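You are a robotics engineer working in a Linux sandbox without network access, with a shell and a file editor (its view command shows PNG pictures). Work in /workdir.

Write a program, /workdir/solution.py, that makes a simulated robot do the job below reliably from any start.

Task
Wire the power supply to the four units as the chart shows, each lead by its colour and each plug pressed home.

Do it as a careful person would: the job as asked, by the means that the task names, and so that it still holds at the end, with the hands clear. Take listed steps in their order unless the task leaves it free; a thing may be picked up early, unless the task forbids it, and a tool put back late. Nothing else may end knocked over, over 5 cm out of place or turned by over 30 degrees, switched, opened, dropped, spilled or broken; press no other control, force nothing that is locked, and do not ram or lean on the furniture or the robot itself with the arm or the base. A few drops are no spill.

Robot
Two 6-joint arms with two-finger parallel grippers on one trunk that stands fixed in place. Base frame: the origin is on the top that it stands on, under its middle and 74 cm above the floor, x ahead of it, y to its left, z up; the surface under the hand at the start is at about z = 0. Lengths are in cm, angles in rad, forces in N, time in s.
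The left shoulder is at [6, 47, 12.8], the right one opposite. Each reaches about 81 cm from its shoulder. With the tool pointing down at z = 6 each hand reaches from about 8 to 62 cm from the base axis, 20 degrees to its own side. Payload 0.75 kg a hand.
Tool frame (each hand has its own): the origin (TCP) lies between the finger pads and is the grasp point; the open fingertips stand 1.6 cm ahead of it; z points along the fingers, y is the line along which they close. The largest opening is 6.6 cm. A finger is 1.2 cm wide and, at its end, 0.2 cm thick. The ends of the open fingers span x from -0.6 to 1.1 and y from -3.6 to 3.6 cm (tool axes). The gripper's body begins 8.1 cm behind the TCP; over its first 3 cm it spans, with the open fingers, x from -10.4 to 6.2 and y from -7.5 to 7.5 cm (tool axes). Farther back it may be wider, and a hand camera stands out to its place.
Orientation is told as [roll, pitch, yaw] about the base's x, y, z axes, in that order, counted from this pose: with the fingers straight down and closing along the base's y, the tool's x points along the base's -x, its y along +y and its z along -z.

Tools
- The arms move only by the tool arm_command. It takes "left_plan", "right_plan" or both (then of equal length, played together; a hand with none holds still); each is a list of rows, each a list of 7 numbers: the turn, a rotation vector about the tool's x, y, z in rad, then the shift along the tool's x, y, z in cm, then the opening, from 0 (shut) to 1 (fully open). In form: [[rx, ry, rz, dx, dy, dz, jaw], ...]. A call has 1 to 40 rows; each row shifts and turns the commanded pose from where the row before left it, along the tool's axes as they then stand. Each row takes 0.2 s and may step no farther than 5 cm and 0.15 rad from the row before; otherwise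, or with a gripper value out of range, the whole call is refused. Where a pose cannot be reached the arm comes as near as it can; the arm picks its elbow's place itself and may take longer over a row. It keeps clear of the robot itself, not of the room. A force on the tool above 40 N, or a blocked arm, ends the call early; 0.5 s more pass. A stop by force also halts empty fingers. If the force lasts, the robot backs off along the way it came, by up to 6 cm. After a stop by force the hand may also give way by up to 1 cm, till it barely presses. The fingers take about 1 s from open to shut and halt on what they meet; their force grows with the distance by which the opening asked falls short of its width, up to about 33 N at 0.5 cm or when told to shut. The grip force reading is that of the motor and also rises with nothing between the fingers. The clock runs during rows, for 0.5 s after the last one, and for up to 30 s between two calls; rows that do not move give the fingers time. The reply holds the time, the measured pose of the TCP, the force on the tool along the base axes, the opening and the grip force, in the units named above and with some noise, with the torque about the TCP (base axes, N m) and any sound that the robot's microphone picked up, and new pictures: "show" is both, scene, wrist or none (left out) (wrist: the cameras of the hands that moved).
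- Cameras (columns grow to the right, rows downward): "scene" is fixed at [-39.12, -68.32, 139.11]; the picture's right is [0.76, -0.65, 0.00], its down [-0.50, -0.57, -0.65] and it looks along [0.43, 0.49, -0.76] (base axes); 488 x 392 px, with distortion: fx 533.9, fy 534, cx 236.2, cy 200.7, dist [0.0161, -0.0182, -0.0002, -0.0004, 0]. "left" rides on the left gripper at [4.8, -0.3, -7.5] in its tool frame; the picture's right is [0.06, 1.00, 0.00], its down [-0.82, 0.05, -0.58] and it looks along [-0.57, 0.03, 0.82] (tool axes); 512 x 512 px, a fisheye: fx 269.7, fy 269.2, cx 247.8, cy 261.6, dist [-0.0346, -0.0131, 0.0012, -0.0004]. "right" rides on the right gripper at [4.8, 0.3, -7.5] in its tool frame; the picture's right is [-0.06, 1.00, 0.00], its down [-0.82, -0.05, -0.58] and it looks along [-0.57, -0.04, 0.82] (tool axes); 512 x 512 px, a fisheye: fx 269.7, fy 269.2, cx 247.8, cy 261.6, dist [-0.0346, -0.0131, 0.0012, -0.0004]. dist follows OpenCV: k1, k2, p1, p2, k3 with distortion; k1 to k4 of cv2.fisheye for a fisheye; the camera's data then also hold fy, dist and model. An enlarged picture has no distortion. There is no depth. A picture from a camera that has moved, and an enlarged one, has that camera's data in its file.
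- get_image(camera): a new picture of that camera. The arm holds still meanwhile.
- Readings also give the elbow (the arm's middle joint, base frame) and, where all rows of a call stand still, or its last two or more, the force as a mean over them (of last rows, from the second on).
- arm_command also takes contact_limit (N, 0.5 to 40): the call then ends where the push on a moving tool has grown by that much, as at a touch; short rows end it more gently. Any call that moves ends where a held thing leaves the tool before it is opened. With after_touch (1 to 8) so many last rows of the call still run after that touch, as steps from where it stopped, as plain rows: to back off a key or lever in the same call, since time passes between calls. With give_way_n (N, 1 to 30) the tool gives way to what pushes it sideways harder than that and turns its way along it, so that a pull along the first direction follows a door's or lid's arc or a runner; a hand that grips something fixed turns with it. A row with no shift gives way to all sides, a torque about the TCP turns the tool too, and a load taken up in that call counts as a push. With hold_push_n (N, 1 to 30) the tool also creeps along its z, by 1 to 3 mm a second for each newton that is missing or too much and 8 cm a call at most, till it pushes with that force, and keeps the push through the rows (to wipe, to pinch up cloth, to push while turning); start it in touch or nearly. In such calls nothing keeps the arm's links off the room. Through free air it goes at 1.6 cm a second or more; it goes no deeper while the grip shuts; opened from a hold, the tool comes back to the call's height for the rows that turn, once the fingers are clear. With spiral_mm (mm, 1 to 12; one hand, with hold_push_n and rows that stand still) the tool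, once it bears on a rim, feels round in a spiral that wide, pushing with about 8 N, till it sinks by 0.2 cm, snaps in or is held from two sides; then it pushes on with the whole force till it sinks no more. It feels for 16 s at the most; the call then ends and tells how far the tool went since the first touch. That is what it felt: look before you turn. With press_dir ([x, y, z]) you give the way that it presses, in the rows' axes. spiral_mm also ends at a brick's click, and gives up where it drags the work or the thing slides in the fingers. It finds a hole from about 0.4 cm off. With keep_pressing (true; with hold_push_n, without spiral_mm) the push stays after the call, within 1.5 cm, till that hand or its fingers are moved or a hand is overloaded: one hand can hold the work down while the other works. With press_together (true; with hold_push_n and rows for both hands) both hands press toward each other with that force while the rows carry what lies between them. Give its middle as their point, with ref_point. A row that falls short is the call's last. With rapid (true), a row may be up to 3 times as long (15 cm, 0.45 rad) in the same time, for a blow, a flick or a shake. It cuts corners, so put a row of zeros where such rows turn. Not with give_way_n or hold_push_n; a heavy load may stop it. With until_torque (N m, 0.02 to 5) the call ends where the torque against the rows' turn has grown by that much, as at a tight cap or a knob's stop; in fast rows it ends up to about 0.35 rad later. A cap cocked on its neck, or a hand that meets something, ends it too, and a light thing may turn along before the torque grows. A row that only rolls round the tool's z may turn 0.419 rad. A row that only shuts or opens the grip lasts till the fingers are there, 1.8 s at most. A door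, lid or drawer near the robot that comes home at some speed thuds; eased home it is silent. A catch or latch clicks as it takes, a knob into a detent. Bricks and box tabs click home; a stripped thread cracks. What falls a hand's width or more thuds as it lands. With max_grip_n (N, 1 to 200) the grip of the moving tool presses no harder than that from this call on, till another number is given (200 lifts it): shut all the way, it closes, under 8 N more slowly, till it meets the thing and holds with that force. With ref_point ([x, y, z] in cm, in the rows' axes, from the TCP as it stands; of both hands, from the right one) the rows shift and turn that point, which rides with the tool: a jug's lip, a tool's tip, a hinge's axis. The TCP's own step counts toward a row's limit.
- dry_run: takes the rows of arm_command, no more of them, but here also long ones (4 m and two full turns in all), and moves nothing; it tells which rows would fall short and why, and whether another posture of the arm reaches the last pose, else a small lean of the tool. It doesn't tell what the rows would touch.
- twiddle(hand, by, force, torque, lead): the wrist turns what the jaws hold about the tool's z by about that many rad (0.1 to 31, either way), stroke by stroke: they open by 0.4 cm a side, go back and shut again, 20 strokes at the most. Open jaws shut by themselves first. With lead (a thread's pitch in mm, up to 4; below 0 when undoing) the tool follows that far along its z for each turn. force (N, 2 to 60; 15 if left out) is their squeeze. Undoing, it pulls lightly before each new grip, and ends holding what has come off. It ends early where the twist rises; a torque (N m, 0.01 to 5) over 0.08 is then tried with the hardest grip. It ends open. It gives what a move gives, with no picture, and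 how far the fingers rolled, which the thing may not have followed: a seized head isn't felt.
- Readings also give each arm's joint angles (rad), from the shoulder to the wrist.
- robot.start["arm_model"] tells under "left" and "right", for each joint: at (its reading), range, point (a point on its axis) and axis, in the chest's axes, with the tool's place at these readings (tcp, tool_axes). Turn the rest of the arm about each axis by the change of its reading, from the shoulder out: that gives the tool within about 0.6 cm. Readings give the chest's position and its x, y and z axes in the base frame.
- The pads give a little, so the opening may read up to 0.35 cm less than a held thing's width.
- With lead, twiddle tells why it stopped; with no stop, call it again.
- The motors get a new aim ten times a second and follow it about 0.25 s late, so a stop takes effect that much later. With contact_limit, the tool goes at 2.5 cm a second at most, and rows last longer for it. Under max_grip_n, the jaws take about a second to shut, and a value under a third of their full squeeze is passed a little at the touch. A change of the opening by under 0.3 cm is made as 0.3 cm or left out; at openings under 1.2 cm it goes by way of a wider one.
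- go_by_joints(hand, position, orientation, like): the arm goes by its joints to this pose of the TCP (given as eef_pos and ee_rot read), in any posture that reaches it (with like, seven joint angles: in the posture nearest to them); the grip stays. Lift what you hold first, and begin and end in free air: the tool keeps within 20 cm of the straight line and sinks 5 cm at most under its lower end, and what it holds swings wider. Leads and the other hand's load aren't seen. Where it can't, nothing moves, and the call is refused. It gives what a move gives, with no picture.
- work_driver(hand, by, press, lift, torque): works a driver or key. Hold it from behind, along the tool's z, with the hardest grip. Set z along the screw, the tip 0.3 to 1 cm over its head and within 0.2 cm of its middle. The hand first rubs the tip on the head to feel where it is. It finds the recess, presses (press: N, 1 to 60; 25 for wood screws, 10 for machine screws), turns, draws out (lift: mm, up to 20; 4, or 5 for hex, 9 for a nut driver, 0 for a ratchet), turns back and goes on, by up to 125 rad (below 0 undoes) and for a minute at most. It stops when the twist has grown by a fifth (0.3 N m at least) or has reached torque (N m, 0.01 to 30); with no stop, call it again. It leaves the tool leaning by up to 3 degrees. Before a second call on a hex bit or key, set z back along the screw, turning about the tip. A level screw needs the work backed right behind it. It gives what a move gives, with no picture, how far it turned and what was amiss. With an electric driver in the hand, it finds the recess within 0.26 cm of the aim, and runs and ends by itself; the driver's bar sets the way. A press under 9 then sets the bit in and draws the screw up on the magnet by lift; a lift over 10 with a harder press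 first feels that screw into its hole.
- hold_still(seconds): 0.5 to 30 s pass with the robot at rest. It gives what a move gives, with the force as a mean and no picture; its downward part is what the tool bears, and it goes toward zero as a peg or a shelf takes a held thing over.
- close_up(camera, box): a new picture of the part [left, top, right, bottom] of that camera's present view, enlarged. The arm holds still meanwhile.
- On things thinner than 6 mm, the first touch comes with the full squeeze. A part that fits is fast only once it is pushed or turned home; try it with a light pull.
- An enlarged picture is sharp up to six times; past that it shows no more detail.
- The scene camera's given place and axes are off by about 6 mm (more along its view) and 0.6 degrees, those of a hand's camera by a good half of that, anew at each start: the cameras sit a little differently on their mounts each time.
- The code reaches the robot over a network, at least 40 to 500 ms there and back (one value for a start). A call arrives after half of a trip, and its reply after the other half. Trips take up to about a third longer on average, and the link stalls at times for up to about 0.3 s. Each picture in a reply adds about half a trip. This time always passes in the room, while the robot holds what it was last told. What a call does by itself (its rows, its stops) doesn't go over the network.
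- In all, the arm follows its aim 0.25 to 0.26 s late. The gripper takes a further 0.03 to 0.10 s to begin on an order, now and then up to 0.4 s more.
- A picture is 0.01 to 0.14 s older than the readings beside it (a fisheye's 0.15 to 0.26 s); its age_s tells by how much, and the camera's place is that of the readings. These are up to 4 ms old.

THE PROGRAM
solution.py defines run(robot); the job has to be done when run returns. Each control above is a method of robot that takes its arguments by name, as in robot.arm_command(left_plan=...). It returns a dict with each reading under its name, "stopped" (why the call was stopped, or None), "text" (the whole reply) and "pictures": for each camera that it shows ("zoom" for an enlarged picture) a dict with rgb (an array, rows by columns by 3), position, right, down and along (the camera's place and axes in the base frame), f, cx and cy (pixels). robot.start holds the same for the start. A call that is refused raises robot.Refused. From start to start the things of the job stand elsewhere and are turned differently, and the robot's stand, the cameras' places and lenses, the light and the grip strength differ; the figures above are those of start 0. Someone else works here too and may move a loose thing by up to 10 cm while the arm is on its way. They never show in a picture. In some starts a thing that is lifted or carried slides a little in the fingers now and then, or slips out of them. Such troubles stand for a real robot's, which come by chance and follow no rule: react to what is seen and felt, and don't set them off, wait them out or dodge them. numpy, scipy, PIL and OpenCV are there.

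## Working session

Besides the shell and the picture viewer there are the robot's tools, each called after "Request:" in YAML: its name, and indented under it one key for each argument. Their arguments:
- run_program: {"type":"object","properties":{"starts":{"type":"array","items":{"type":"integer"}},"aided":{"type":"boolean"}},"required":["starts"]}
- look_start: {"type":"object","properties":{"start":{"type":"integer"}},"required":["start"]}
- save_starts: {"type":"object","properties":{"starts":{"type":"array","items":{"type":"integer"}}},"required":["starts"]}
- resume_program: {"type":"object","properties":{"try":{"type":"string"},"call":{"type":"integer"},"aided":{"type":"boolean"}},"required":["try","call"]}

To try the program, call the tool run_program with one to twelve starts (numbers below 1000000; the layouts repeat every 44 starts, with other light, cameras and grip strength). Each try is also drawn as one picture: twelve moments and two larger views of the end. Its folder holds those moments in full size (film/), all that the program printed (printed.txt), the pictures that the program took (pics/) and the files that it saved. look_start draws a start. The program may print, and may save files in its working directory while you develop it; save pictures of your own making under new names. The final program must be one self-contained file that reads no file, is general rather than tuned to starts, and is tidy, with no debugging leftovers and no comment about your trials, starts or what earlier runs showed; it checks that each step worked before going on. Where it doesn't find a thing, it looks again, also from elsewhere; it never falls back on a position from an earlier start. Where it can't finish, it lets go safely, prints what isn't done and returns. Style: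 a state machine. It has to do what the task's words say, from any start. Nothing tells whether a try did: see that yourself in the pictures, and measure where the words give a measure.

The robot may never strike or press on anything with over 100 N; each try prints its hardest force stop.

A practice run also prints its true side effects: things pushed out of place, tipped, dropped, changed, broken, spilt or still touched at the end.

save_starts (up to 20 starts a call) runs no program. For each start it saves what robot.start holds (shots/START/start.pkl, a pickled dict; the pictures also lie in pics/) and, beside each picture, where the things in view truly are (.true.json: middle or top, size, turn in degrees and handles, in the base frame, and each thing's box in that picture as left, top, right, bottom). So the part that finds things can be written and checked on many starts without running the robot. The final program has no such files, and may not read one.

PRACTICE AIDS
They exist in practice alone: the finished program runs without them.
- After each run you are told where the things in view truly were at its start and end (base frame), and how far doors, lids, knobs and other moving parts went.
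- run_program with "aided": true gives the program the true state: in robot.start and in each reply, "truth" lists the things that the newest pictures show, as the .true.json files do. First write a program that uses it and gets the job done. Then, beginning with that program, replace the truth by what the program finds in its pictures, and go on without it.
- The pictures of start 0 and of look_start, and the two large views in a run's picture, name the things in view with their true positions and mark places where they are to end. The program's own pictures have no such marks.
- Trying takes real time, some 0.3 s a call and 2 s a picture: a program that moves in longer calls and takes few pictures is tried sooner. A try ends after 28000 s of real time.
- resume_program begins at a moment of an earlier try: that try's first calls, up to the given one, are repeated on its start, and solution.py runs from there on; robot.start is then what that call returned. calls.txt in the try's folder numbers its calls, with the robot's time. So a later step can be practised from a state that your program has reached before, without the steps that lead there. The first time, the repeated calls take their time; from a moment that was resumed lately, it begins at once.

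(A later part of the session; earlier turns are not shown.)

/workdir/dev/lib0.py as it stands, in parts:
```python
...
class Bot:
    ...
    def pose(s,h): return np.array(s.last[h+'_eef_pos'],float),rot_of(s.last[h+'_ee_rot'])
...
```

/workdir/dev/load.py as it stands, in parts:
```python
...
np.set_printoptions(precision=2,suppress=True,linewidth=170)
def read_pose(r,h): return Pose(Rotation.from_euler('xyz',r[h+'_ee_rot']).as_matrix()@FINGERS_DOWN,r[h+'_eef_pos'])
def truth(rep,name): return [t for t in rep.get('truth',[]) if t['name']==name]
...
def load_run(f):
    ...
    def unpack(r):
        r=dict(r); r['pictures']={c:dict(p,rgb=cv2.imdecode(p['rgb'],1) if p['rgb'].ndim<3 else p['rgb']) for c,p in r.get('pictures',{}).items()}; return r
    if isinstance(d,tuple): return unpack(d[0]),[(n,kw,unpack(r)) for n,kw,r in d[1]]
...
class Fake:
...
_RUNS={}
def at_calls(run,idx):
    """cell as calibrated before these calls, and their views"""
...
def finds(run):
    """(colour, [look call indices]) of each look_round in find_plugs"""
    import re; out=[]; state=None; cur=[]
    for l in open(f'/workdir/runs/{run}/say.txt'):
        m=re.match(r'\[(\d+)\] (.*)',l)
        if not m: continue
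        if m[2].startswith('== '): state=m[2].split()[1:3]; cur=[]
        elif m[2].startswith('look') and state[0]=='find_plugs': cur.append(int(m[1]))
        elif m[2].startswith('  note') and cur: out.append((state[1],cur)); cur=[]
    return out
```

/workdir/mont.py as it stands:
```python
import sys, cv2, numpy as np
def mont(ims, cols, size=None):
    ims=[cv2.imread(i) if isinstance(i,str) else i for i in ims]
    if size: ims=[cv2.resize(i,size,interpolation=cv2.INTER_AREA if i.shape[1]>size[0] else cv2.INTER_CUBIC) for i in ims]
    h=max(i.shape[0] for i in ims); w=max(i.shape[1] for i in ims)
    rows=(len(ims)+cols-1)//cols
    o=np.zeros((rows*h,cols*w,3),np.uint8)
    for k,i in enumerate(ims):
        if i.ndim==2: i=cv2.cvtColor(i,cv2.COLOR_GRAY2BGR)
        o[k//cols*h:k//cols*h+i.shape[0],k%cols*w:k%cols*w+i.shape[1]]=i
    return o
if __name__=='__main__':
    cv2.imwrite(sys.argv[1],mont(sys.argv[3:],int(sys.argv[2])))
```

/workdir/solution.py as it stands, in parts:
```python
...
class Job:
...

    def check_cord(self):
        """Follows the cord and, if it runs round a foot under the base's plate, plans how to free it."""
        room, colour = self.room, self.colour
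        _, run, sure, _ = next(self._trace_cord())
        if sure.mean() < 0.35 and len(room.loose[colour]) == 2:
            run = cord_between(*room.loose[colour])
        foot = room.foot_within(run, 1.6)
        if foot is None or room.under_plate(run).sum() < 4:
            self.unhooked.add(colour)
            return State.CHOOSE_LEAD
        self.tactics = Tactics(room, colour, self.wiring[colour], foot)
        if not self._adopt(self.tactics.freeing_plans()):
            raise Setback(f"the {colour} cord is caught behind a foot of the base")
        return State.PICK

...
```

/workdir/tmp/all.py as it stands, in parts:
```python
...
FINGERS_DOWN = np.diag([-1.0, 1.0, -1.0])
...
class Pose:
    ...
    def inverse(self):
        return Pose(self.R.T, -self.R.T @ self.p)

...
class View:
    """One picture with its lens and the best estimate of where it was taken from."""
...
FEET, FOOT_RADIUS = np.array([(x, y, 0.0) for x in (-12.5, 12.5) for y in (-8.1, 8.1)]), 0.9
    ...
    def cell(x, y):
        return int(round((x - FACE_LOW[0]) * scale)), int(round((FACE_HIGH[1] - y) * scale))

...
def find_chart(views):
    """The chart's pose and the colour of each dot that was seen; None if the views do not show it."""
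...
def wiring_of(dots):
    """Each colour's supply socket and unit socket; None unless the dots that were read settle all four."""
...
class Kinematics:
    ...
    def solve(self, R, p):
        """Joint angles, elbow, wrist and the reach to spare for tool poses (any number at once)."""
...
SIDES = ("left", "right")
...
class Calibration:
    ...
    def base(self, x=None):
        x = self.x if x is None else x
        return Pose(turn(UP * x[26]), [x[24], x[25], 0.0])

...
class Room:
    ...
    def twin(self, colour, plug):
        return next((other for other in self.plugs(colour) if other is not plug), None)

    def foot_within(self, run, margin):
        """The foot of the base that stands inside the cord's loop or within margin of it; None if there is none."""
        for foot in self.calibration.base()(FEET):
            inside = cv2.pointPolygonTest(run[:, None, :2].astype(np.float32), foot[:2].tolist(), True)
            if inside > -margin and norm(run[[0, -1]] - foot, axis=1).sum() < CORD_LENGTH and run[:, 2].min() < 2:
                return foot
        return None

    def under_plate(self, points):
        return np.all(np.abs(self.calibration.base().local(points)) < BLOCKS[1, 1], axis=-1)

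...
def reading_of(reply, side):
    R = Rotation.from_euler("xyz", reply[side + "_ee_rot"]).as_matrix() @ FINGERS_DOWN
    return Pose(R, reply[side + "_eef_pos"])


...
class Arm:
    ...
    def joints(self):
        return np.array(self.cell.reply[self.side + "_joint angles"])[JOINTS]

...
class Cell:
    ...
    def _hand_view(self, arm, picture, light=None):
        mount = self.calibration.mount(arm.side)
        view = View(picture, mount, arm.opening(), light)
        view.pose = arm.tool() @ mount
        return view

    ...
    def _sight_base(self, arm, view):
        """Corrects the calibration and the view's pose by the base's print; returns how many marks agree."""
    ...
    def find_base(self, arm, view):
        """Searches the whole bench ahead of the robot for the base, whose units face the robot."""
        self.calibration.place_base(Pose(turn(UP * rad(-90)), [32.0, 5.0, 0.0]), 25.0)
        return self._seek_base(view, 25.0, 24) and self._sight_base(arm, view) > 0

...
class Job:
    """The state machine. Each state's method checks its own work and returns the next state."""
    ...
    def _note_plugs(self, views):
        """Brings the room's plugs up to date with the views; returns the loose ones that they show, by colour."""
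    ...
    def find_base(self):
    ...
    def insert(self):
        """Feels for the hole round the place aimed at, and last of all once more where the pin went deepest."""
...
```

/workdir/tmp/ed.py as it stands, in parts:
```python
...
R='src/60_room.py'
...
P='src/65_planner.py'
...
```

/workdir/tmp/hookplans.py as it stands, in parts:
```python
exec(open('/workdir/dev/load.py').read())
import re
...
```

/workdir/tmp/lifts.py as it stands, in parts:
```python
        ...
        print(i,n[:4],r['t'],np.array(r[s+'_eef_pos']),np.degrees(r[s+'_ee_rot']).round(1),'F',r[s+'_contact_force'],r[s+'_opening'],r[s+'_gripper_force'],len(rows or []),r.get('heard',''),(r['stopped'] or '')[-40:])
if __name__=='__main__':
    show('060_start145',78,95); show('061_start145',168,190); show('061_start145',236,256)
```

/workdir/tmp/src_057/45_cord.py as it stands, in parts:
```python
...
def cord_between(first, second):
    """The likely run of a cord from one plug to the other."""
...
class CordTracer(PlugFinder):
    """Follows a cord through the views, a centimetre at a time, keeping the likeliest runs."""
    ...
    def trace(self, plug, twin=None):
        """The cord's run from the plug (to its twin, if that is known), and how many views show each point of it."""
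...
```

```bash
cd /workdir && cat src/45_cord.py; cat > tmp/replay.py <<'EOF'
exec(open('/workdir/dev/load.py').read())
import os
from PIL import Image
def replay(run,start,last):
    st=pickle.load(open(f'/workdir/shots/{start}/start.pkl','rb'))
    job=Job(Fake(st)); cell=job.cell
    job.find_base()
    V={}
    for n,f in sorted((int(os.path.basename(f).split('_')[0]),f) for f in glob.glob(f'/workdir/runs/{run}/pics/*.png')):
        side=f[:-4].split('_')[-1]
        if n==0 or n>last or side not in SIDES: continue
        p=json.load(open(f[:-4]+'.json')); p=p.get('camera',p); p=dict(st['pictures'][side],**p); p['rgb']=np.array(Image.open(f).convert('RGB'))
        m=reading_of(st,side).inverse()@View(st['pictures'][side]).pose
        read=View(p).pose@m.inverse(); a=cell.arms[side]
        cell.reply=dict(cell.reply,**{side+'_eef_pos':read.p,side+'_ee_rot':Rotation.from_matrix(read.R@FINGERS_DOWN).as_euler('xyz'),side+'_joint angles':np.insert(a.kinematics.solve(read.R,read.p)[0],2,0)})
        v=cell._hand_view(a,p); v.marks=cell._sight_base(a,v); V[n]=v
    return job,V
if __name__=='__main__':
    job,V=replay('063_start1012',1012,108); room=job.room
    print({n:v.marks for n,v in V.items()}, job.calibration.base().p)
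    ch=find_chart([V[37],V[40]]); room.chart,job.wiring=ch[0],wiring_of(ch[1]); job.colour='yellow'
    for idx in ([94,98],[101,105,108]):
        views=[V[i] for i in idx]; job._note_plugs(views)
        print([(p.centre,p.axis,round(p.score,2)) for p in room.loose['yellow']])
    T=CordTracer(views,'yellow',job.calibration.base())
    for plug in room.loose['yellow']:
        run,s=T.trace(plug,room.twin('yellow',plug))
        print(''.join(map(str,s)),(s>1).mean(),room.foot_within(run,1.6),room.under_plate(run).sum()); print(run[:,:2].T)
    run=cord_between(*room.loose['yellow']); print(room.foot_within(run,1.6),room.under_plate(run).sum())
    print(job.calibration.base()(FEET))
EOF
python tmp/replay.py
```

```text
# ---------------------------------------------------------------- cords

CORD_LENGTH = 27
BENDS = np.array([(0.0, 0.0)] + [(rad(bend), (k + ring / 2) * np.pi / 4)
                                 for ring, bend in enumerate((10, 22, 40)) for k in range(8)])


def cord_between(first, second):
    """The likely run of a cord from one plug to the other."""
    t = np.linspace(0, 1, 19)[:, None]
    a, b = first.at(RELIEF_END), second.at(RELIEF_END)
    for swell in np.arange(2.0, 20.0):
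        run = (1 - t) ** 2 * (a * (1 + 2 * t) - 3 * t * swell * first.axis) \
            + t ** 2 * (b * (3 - 2 * t) - 3 * (1 - t) * swell * second.axis)
        if norm(np.diff(run, axis=0), axis=1).sum() > CORD_LENGTH:
            break
    return np.maximum(run, [-np.inf, -np.inf, CORD_RADIUS])


class CordTracer(PlugFinder):
    """Follows a cord through the views, a centimetre at a time, keeping the likeliest runs."""

    def _misfits(self, points):
        """For each view, how badly the points fit its patches; a hidden point counts as half a miss."""
        misfits = []
        for view in self.views:
            depth = view.sample(view.colour_depth(self.colour), view.pixels(points), -9)
            miss = np.clip(0.1 - depth * norm(points - view.pose.p, axis=1) / view.focal[0], 0, None) ** 2
            misfits.append(np.where(self._seen(view, points), miss / (miss + 0.2), 0.35))
        return np.array(misfits)

    def solitary(self, points):
        """Whether some view shows that no other lead comes within the open fingers' span of each point."""
        return np.any([view.shows(points) & view.uncovered(self.colour, view.pixels(points),
                                                           1.7 * view.focal[0] / norm(points - view.pose.p, axis=1))
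                       for view in self.views], axis=0)

    def passing(self, mouth):
        """The misfit of the likeliest way for the cord to lie on the top right by that mouth, and on which side."""
        bearings, offsets = np.meshgrid(np.arange(24) * np.pi / 12, [0.45, 0.7, 0.95])
        sides, along = level(bearings.ravel())[:, None], np.linspace(-1.5, 1.5, 9)[:, None]
        points = mouth + CORD_RADIUS * UP + (offsets.reshape(-1, 1, 1) - along ** 2 / 5) * sides \
            + along * np.cross(UP, sides)
        misfits = self._misfits(points.reshape(-1, 3)).reshape(-1, *points.shape[:2]).mean(axis=(0, 2))
        return misfits.min(), sides[misfits.argmin(), 0]

    def _impossible(self, points):
        local = self.base.local(points)[:, None]
        in_block = np.all((local > BLOCKS[:, 0]) & (local < BLOCKS[:, 1]), axis=2).any(axis=1)
        in_foot = (norm((local - FEET)[..., :2], axis=2).min(axis=1) < FOOT_RADIUS) & (points[:, 2] < 1)
        return in_block | in_foot

    def trace(self, plug, twin=None):
        """The cord's run from the plug (to its twin, if that is known), and how many views show each point of it."""
        runs, ways, costs = plug.at(RELIEF_END)[None, None], -plug.axis[None], np.zeros(1)
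        bends, rounds = BENDS.T[..., None]
        for left in range(CORD_LENGTH - 1, -1, -1):
            u = unit(np.cross(ways, [0.02, 0.01, 1.0]))[:, None]
            v = np.cross(ways[:, None], u)
            ways = np.cos(bends) * ways[:, None] + np.sin(bends) * (np.cos(rounds) * u + np.sin(rounds) * v)
            points, ways = (runs[:, -1:] + ways).reshape(-1, 3), ways.reshape(-1, 3)
            costs = (costs[:, None] + 2 * BENDS[:, 0] ** 2).ravel() + self._misfits(points).sum(axis=0) \
                + 2 * self._impossible(points) + 4 * np.clip(CORD_RADIUS - points[:, 2], 0, None) ** 2
            outlook = costs
            if twin is not None:
                near = min(left, 2)
                lacking = norm(points - twin.at(RELIEF_END - near), axis=1) - (left - near)
                outlook = costs + 0.7 * np.clip(lacking, 0, None) ** 2
            order = np.argsort(outlook)[:4000]
            cells = np.round(np.c_[points / 0.4, ways / 0.5][order]).astype(np.int64) @ 997 ** np.arange(6)
            kept = order[np.sort(np.unique(cells, return_index=True)[1])[:500]]
            runs = np.concatenate([runs[kept // len(BENDS)], points[kept, None]], axis=1)
            ways, costs = ways[kept], costs[kept]
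        return runs[0], np.sum(self._misfits(runs[0]) < 0.3, axis=0)
{5: 19, 9: 21, 13: 26, 17: 26, 22: 19, 26: 21, 30: 22, 33: 12, 37: 12, 40: 12, 45: 25, 49: 28, 54: 14, 58: 11, 62: 0, 66: 0, 69: 10, 73: 25, 77: 6, 80: 10, 85: 12, 89: 0, 94: 13, 98: 24, 101: 10, 105: 16, 108: 13} [32.83 13.65  0.  ]
[(array([16.7 , 27.43,  0.79]), array([-0.96, -0.27,  0.03]), np.float64(0.98)), (array([17.6 , 23.53,  0.76]), array([-0.97, -0.22, -0.03]), np.float64(0.98))]
[(array([16.7 , 27.42,  0.59]), array([-0.96, -0.27,  0.02]), np.float64(0.98)), (array([17.65, 23.51,  0.6 ]), array([-0.98, -0.22,  0.01]), np.float64(0.97))]
3333331333333220000000002333 0.6428571428571429 [24.63 26.09  0.  ] 10
[[18.89 19.85 20.82 21.78 22.69 23.61 24.57 25.52 26.47 27.46 28.45 29.45 30.35 31.05 31.45 31.18 30.58 29.75 28.87 27.93 26.95 25.97 24.99 24.   23.01 22.01 21.05
  20.09]
 [28.03 28.3  28.56 28.83 29.21 29.59 29.86 30.12 30.39 30.48 30.58 30.5  30.08 29.37 28.46 27.51 26.71 26.16 25.73 25.41 25.21 25.   24.8  24.72 24.64 24.55 24.3
  24.05]]
3322223333323333332000023333 0.8571428571428571 [24.63 26.09  0.  ] 3
[[19.86 20.82 21.72 22.24 22.41 22.19 21.54 20.65 19.69 18.9  18.22 17.86 17.85 18.28 18.98 19.81 20.76 21.73 22.71 23.34 23.65 23.85 23.37 22.62 21.62 20.68 19.74
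  18.8 ]
 [24.01 24.23 24.56 24.75 24.97 25.25 25.06 24.94 24.66 24.43 24.11 23.77 23.3  23.34 23.56 23.97 24.28 24.47 24.66 25.44 26.39 27.37 28.24 28.9  28.91 28.58 28.25
  27.91]]
[24.63 26.09  0.  ] 4
[[24.63 26.09  0.  ]
 [40.83 26.22  0.  ]
 [24.83  1.09  0.  ]
 [41.03  1.22  0.  ]]
```

```bash
cd /workdir; cmp solution.py tmp/final_063.py && echo same; nproc; cat > tmp/hooks_all.py <<'EOF'
exec(open('/workdir/dev/load.py').read())
import re
from multiprocessing import Pool
W={'red':[0,6],'blue':[1,4],'yellow':[2,7],'green':[3,5]}
def inside(room,run): return max(cv2.pointPolygonTest(run[:,None,:2].astype(np.float32),f[:2].tolist(),True) for f in room.calibration.base()(FEET))
def overlap(run):
    d=cdist(run[:,:2],run[:,:2]); k=np.arange(len(run))
    return int(((d<0.7)&(np.abs(k[:,None]-k)>2)).any(axis=1).sum())
def one(run):
    out=[]; state=None; looks=[]; lifted=set()
    try:
        for l in open(f'/workdir/runs/{run}/say.txt'):
            m=re.match(r'\[(\d+)\] (.*)',l)
            if not m: continue
            if m[2].startswith('== '):
                state=m[2].split()[1:3]; looks=[]
                if state[0]=='pick': lifted.add(state[1])
            elif m[2].startswith('look'): looks.append(int(m[1]))
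            elif m[2].startswith('  traced') and state[0]=='check_cord' and looks:
                c=state[1]; cell,views,tr=at_calls(run,looks)
                job=Job.__new__(Job); job.cell,job.room,job.calibration,job.colour,job.wiring=cell,cell.room,cell.calibration,c,{c:W[c]}
                job.confirmed,job.unchecked=set(),[]
                room=job.room; known=room.loose[c]; job._note_plugs(views); room.loose[c]=room.loose[c] or known
                T=CordTracer(views,c,cell.calibration.base()); s=''
                for plug in room.loose[c]:
                    r,seen=T.trace(plug,room.twin(c,plug))
                    hook=room.foot_within(r,1.6) is not None and room.under_plate(r).sum()>=4
                    s+=f" | {'H' if hook else '-'} in{inside(room,r):+.1f} u{room.under_plate(r).sum():2d} s{(seen>1).mean():.1f} o{overlap(r):2d}"
                if len(room.loose[c])==2:
                    r=cord_between(*room.loose[c]); s+=f" || in{inside(room,r):+.1f} u{room.under_plate(r).sum()}"
                out.append((int(run.split('start')[1])%44,c,c in lifted,run[:3]+run[9:],s)); looks=[]
    except Exception as e: out.append((99,'',0,run,repr(e)[:80]))
    _RUNS.clear()
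    return out
runs=[f.split('/')[-2] for f in sorted(glob.glob('/workdir/runs/0*/say.txt')) if f.split('/')[-2]>'044' and '== check_cord' in open(f).read() and '== calibrate' in open(f).read()]
with Pool(4) as P: R=sorted(sum(P.map(one,runs,1),[]))
pickle.dump(R,open('/workdir/tmp/hooks_all.pkl','wb'))
for r in R: print(r[0],r[1][:3],'moved' if r[2] else '',r[3],r[4])
EOF
export OMP_NUM_THREADS=1 OPENBLAS_NUM_THREADS=1; time timeout 420 python tmp/hooks_all.py
```

```text
same
2
0 red  04788  | - in-1.8 u 0 s0.8 o 0 | - in-1.6 u 2 s0.8 o 0 || in-2.4 u0
0 yel  04788  | H in+1.0 u 8 s0.7 o 0 | H in+1.2 u 9 s0.7 o 0 || in+0.9 u5
1 blu  04445  | - in-6.7 u 0 s0.9 o 8 | - in-6.6 u 0 s1.0 o 7 || in+0.2 u12
1 blu  05089  | - in-6.6 u 0 s0.9 o 6 | - in-6.7 u 0 s0.9 o 6 || in+0.1 u12
1 blu  060133  | - in-6.6 u 0 s1.0 o 8 | - in-6.6 u 0 s1.0 o 6 || in+0.2 u12
2 red  04446  | H in+2.3 u12 s0.5 o 0 | H in+2.3 u11 s0.5 o 0 || in+1.8 u13
2 red  05590  | H in+2.2 u11 s0.5 o 0 | H in+2.2 u12 s0.5 o 0 || in+1.9 u13
3 yel  04791  | - in-1.0 u 2 s0.9 o 0 | - in-1.0 u 3 s0.9 o 0 || in-1.9 u1
3 yel  05091  | - in-1.0 u 2 s0.9 o 0 | - in-1.2 u 2 s0.9 o 0 || in-1.9 u1
3 yel  060135  | - in-1.2 u 2 s0.9 o 0 | - in-1.1 u 2 s0.9 o 0 || in-1.9 u1
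4 yel  04792  | - in-1.3 u 2 s0.9 o 0 | - in-1.5 u 2 s0.9 o 0 || in-1.7 u1
4 yel  060136  | - in-1.5 u 2 s0.9 o 0 | - in-1.5 u 2 s1.0 o 0 || in-1.7 u1
5 red  04793  | H in+1.1 u 8 s0.8 o 0 | H in+0.9 u 9 s0.7 o 0 || in+0.3 u10
5 red  05093  | H in+0.8 u 8 s0.8 o 0 | H in+0.8 u 8 s0.8 o 0 || in+0.3 u9
5 red  060137  | H in+0.8 u 8 s0.8 o 0 | H in+0.9 u 8 s0.7 o 0 || in+0.4 u9
7 yel  05095  | - in-1.0 u 3 s0.9 o 0 | - in-0.9 u 3 s0.9 o 0 || in-0.4 u2
7 yel  06295  | H in-1.0 u 4 s0.9 o 0 | H in-0.9 u 4 s0.9 o 0 || in-0.4 u2
7 yel moved 05095  | - in-1.9 u 1 s1.0 o 0 | - in-2.0 u 1 s1.0 o 0 || in-1.3 u0
8 yel  04452  | H in+2.2 u13 s0.5 o 0 | H in+2.0 u14 s0.5 o 0 || in+1.5 u14
8 yel  05096  | H in+2.0 u14 s0.5 o 0 | H in+2.2 u14 s0.5 o 0 || in+1.5 u14
8 yel moved 04452  | - in-8.4 u 0 s0.9 o 4
10 red  04454  | H in-1.1 u 4 s0.7 o 0 | H in-1.1 u 4 s0.8 o 0 || in-0.1 u13
10 red  05598  | H in-1.1 u 4 s0.8 o 0 | H in-1.0 u 4 s0.7 o 0 || in-0.1 u13
13 red  050101  | H in+0.9 u12 s0.6 o 0 | H in+1.2 u12 s0.6 o 0 || in+1.2 u8
13 red  060145  | H in+1.5 u12 s0.6 o 0 | H in+1.1 u12 s0.6 o 0 || in+1.2 u8
13 red  061145  | H in+1.1 u12 s0.6 o 0 | H in+1.4 u11 s0.6 o 0 || in+1.3 u7
13 red  06213  | H in+0.9 u12 s0.6 o 0 | H in+0.9 u 9 s0.6 o 0 || in+1.3 u8
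13 red  062145  | H in+1.0 u11 s0.6 o 0 | H in+0.9 u12 s0.6 o 0 || in+1.3 u7
13 red moved 061145  | H in+0.9 u12 s0.6 o 0 | H in+0.9 u12 s0.6 o 0 || in+1.1 u8
13 red moved 061145  | H in+0.9 u15 s0.5 o 0 | H in+1.4 u13 s0.5 o 0 || in+1.2 u8
13 red moved 061145  | H in+1.1 u14 s0.5 o 0 | H in+1.0 u11 s0.5 o 0 || in+1.0 u9
13 red moved 061145  | H in+1.4 u15 s0.5 o 0 | H in+1.9 u14 s0.4 o 0 || in+1.2 u6
13 red moved 061145  | H in+1.5 u15 s0.5 o 0 | H in+1.4 u15 s0.4 o 0 || in+1.2 u8
13 red moved 061145  | H in+1.6 u14 s0.5 o 0 | H in+1.0 u12 s0.4 o 0 || in+1.2 u8
13 red moved 061145  | H in+1.7 u12 s0.5 o 0 | H in+1.2 u12 s0.5 o 0 || in+1.1 u8
13 red moved 061145  | H in+1.8 u13 s0.5 o 0 | H in+1.1 u13 s0.5 o 0 || in+1.1 u8
13 red moved 061145  | H in+1.8 u13 s0.5 o 0 | H in+1.4 u13 s0.5 o 0 || in+1.1 u8
13 red moved 062145  | - in-1.8 u12 s0.6 o 0 | H in-1.4 u13 s0.6 o 0 || in-1.6 u13
13 red moved 062145  | H in+0.9 u12 s0.6 o 0 | H in+1.1 u10 s0.6 o 0 || in+1.1 u8
13 red moved 062145  | H in+1.2 u12 s0.6 o 0 | H in+1.3 u11 s0.6 o 0 || in+1.1 u8
14 red  055102  | - in-2.2 u 5 s0.9 o 0 | - in-2.4 u 7 s0.8 o 0 || in-2.6 u0
14 red  060146  | - in-2.5 u 6 s0.8 o 0 | - in-2.3 u 6 s0.8 o 0 || in-2.5 u0
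17 red  04461  | H in-0.9 u 4 s0.7 o 0 | H in-1.2 u 5 s0.7 o 3 || in-0.1 u15
17 red  055105  | H in-0.9 u 6 s0.8 o 0 | H in-1.5 u 5 s0.7 o 4 || in+0.2 u15
17 red  059149  | H in-0.8 u 4 s0.9 o 0 | H in-1.2 u 6 s0.8 o 2 || in-0.1 u15
17 red moved 04461  | - in-5.5 u 0 s0.1 o 0 | - in-4.9 u 0 s0.1 o 0 || in-3.1 u0
17 red moved 055105  | - in-1.3 u 3 s0.9 o 0 | - in-1.5 u 3 s0.9 o 2 || in+0.4 u16
17 red moved 059149  | - in-3.1 u 0 s1.0 o 0 | - in-3.3 u 0 s1.0 o 0 || in+1.3 u0
17 yel  04461  | H in-1.5 u17 s0.5 o 0 | H in-1.4 u16 s0.5 o 0 || in-2.1 u14
17 yel  055105  | - in-1.8 u17 s0.4 o 0 | H in-1.0 u16 s0.5 o 0 || in-2.0 u14
17 yel  059149  | H in-1.4 u16 s0.5 o 0 | H in-1.0 u16 s0.5 o 0 || in-2.1 u14
18 gre  04462  | H in-1.5 u 8 s0.7 o 0 | H in-1.3 u 7 s0.8 o 0 || in-1.4 u10
18 gre  055106  | H in-1.4 u 8 s0.7 o 0 | H in-1.2 u 8 s0.8 o 0 || in-1.5 u10
18 yel  04462  | - in-2.1 u 3 s0.9 o 0 | - in-2.2 u 1 s0.9 o 0 || in-2.6 u0
18 yel  055106  | - in-2.2 u 1 s0.9 o 0 | - in-2.1 u 1 s0.9 o 0 || in-2.6 u0
19 red  044107  | H in+2.0 u 8 s0.6 o 0 | H in+2.0 u 8 s0.6 o 0 || in+1.2 u9
19 red  050151  | H in+1.9 u 9 s0.6 o 0 | H in+1.7 u11 s0.6 o 0 || in+1.2 u9
19 yel  044107  | - in-1.0 u 3 s0.9 o 0 | - in-1.0 u 3 s0.9 o 0 || in-0.3 u12
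19 yel  050151  | - in-1.0 u 3 s0.9 o 0 | - in-1.0 u 3 s0.9 o 0 || in-0.3 u13
20 red  04764  | H in+1.1 u20 s0.3 o 0 | H in+0.8 u20 s0.3 o 0 || in+0.7 u15
20 red  055108  | H in+1.1 u20 s0.3 o 0 | H in+1.0 u20 s0.3 o 0 || in+0.7 u15
22 blu  04766  | - in-1.5 u 2 s1.0 o 0 | - in-1.4 u 2 s0.9 o 0 || in-2.6 u0
22 blu  055110  | - in-1.6 u 2 s1.0 o 0 | - in-1.5 u 2 s0.9 o 0 || in-2.6 u0
22 blu  060154  | - in-1.4 u 3 s0.9 o 0 | - in-1.4 u 2 s0.9 o 0 || in-2.6 u0
23 red  04767  | H in+1.6 u11 s0.6 o 0 | H in+1.2 u10 s0.6 o 0 || in+0.4 u12
25 red  04769  | H in-1.0 u15 s0.5 o 0 | H in-1.2 u15 s0.5 o 0 || in-2.3 u13
25 red  055113  | H in-1.0 u15 s0.5 o 0 | - in-1.8 u14 s0.5 o 0 || in-2.3 u13
25 yel  04769  | - in-1.3 u 2 s0.9 o 0 | - in-1.2 u 2 s0.8 o 0 || in-0.9 u1
25 yel  055113  | - in-1.4 u 2 s0.8 o 0 | - in-1.2 u 2 s0.8 o 0 || in-0.8 u1
26 yel  044114  | H in+2.2 u11 s0.6 o 0 | H in+2.0 u11 s0.6 o 0 || in+1.3 u12
26 yel  055158  | H in+2.3 u10 s0.6 o 0 | H in+2.2 u 9 s0.6 o 0 || in+1.3 u12
27 yel  04471  | H in+1.4 u18 s0.4 o 0 | H in+1.4 u17 s0.4 o 0 || in+0.9 u15
27 yel  055115  | H in+1.3 u18 s0.4 o 0 | H in+1.4 u17 s0.4 o 0 || in+0.9 u15
29 yel  04773  | H in-1.1 u18 s0.4 o 0 | H in-1.0 u17 s0.4 o 0 || in-1.5 u15
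31 red  05831  | H in+2.2 u10 s0.5 o 0 | H in+2.0 u11 s0.5 o 0 || in+1.7 u9
31 red  059119  | H in+2.2 u11 s0.6 o 0 | - in-1.3 u 3 s0.9 o16 || in+1.9 u9
31 red  05975  | H in+2.2 u11 s0.6 o 0 | H in+2.2 u12 s0.6 o 0 || in+1.7 u9
31 yel  05831  | H in-1.3 u 4 s0.9 o 0 | - in-1.4 u 3 s0.9 o 0 || in-2.2 u0
31 yel  059119  | H in-1.5 u 4 s0.9 o 0 | H in-1.4 u 4 s0.9 o 0 || in-2.2 u0
31 yel  05975  | H in-1.3 u 4 s0.9 o 0 | H in-1.0 u 4 s0.9 o 0 || in-2.2 u0
33 red  05977  | - in-0.9 u 3 s0.9 o 0 | H in-0.8 u 4 s0.9 o 0 || in-0.3 u2
34 red  05978  | H in+1.6 u 9 s0.6 o 0 | H in+1.4 u 9 s0.7 o 0 || in+1.1 u5
34 yel  05978  | - in-1.9 u 1 s1.0 o 0 | - in-1.8 u 2 s1.0 o 0 || in-2.7 u0
35 red  05979  | H in+1.7 u14 s0.6 o 0 | H in+1.6 u15 s0.5 o 0 || in+0.9 u13
35 red  06279  | H in+1.5 u15 s0.5 o 0 | H in+1.6 u14 s0.5 o 0 || in+1.0 u13
35 red moved 05979  | H in+1.2 u12 s0.6 o 0 | H in+1.3 u13 s0.6 o 0 || in+1.0 u13
35 red moved 05979  | H in+1.6 u11 s0.6 o 0 | H in+1.5 u10 s0.7 o 0 || in+0.9 u13
35 red moved 05979  | H in+1.6 u14 s0.5 o 0 | H in+1.5 u14 s0.5 o 0 || in+0.9 u13
36 yel  05980  | - in-2.4 u 0 s1.0 o 0 | - in-2.6 u 0 s1.0 o 0 || in-2.9 u0
37 yel  05981  | - in-2.4 u 0 s1.0 o 0 | - in-2.3 u 0 s1.0 o 0 || in-3.1 u0
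38 yel  05982  | H in-0.8 u 5 s0.9 o 0 | H in-1.0 u 7 s0.9 o 4 || in-1.2 u15
39 red  05983  | - in-1.6 u 7 s0.8 o 0 | - in-1.6 u 8 s0.8 o 0 || in-1.9 u1
real	3m36.523s
user	6m43.462s
sys	0m2.589s
```

```bash
cd /workdir && ls && cmp solution.py tmp/final_063.py && echo same && wc -l src/*.py && grep -n "_trace_cord\|def check_cord\|def find_plugs\|self.rounds" src/*.py
```

```text
build.sh
dev
mont.py
pics
runs
shots
solution.py
src
start0
tmp
truth.py
same
   101 src/10_geometry.py
   128 src/20_view.py
   181 src/30_base.py
    58 src/35_chart.py
   283 src/40_plug.py
    76 src/45_cord.py
    68 src/50_kinematics.py
    71 src/55_calibration.py
   146 src/60_room.py
   334 src/65_planner.py
   256 src/67_tactics.py
   243 src/70_arm.py
   117 src/75_cell.py
   833 src/80_job.py
  2895 total
src/80_job.py:69:        self.rounds = Counter()
src/80_job.py:80:                self.rounds["setbacks"] += 3 if isinstance(setback, Snag) else 1
src/80_job.py:81:                fallback = State.RECOVER if self.rounds["setbacks"] < MOST_SETBACKS else State.FINISH
src/80_job.py:128:            self.rounds[number] = 0
src/80_job.py:161:        self.base_found = self.rounds["setbacks"] == 0 and any(
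src/80_job.py:239:        waiting = [colour for colour in HUES if self._open_sockets(colour) and self.rounds[colour] < ROUNDS_PER_LEAD]
src/80_job.py:245:            return self.rounds[colour] // 8, colour in self.unhooked, len(self._open_sockets(colour)), abs(x), -x
src/80_job.py:248:        self.rounds[self.colour] += 1
src/80_job.py:252:    def find_plugs(self):
src/80_job.py:279:    def _trace_cord(self):
src/80_job.py:303:    def check_cord(self):
src/80_job.py:306:        _, run, sure, _ = next(self._trace_cord())
src/80_job.py:328:        if not self._adopt([plan for plug, run, sure, apart in self._trace_cord()
src/80_job.py:362:        least = 0.0 if self.plan.socket is None else np.interp(self.rounds[self.colour], [4, 7], [0.34, 0.1])
src/80_job.py:397:        self.rounds["aims"] = self.rounds["rescues"] = 0
src/80_job.py:589:        if self.rounds["aims"] > 1:
src/80_job.py:607:        self.rounds["aims"] += 1
src/80_job.py:608:        if self.rounds["aims"] > 3:
src/80_job.py:614:        closing, pecks = self.seat.R[:, 1], PECKS[:3 if self.rounds["aims"] == 1 else None]
src/80_job.py:717:        elif sum(excesses) < 0 and (number in self.snapped or self.rounds[number]):
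src/80_job.py:719:        elif self.rounds[number] < ROUNDS_PER_SOCKET:
src/80_job.py:720:            self.rounds[number] += 1
src/80_job.py:801:            self.rounds["rescues"] += 1
src/80_job.py:802:            keeping = arm.holds() and self.rounds["rescues"] < 3 and not self.cell.heard["pop"]
```

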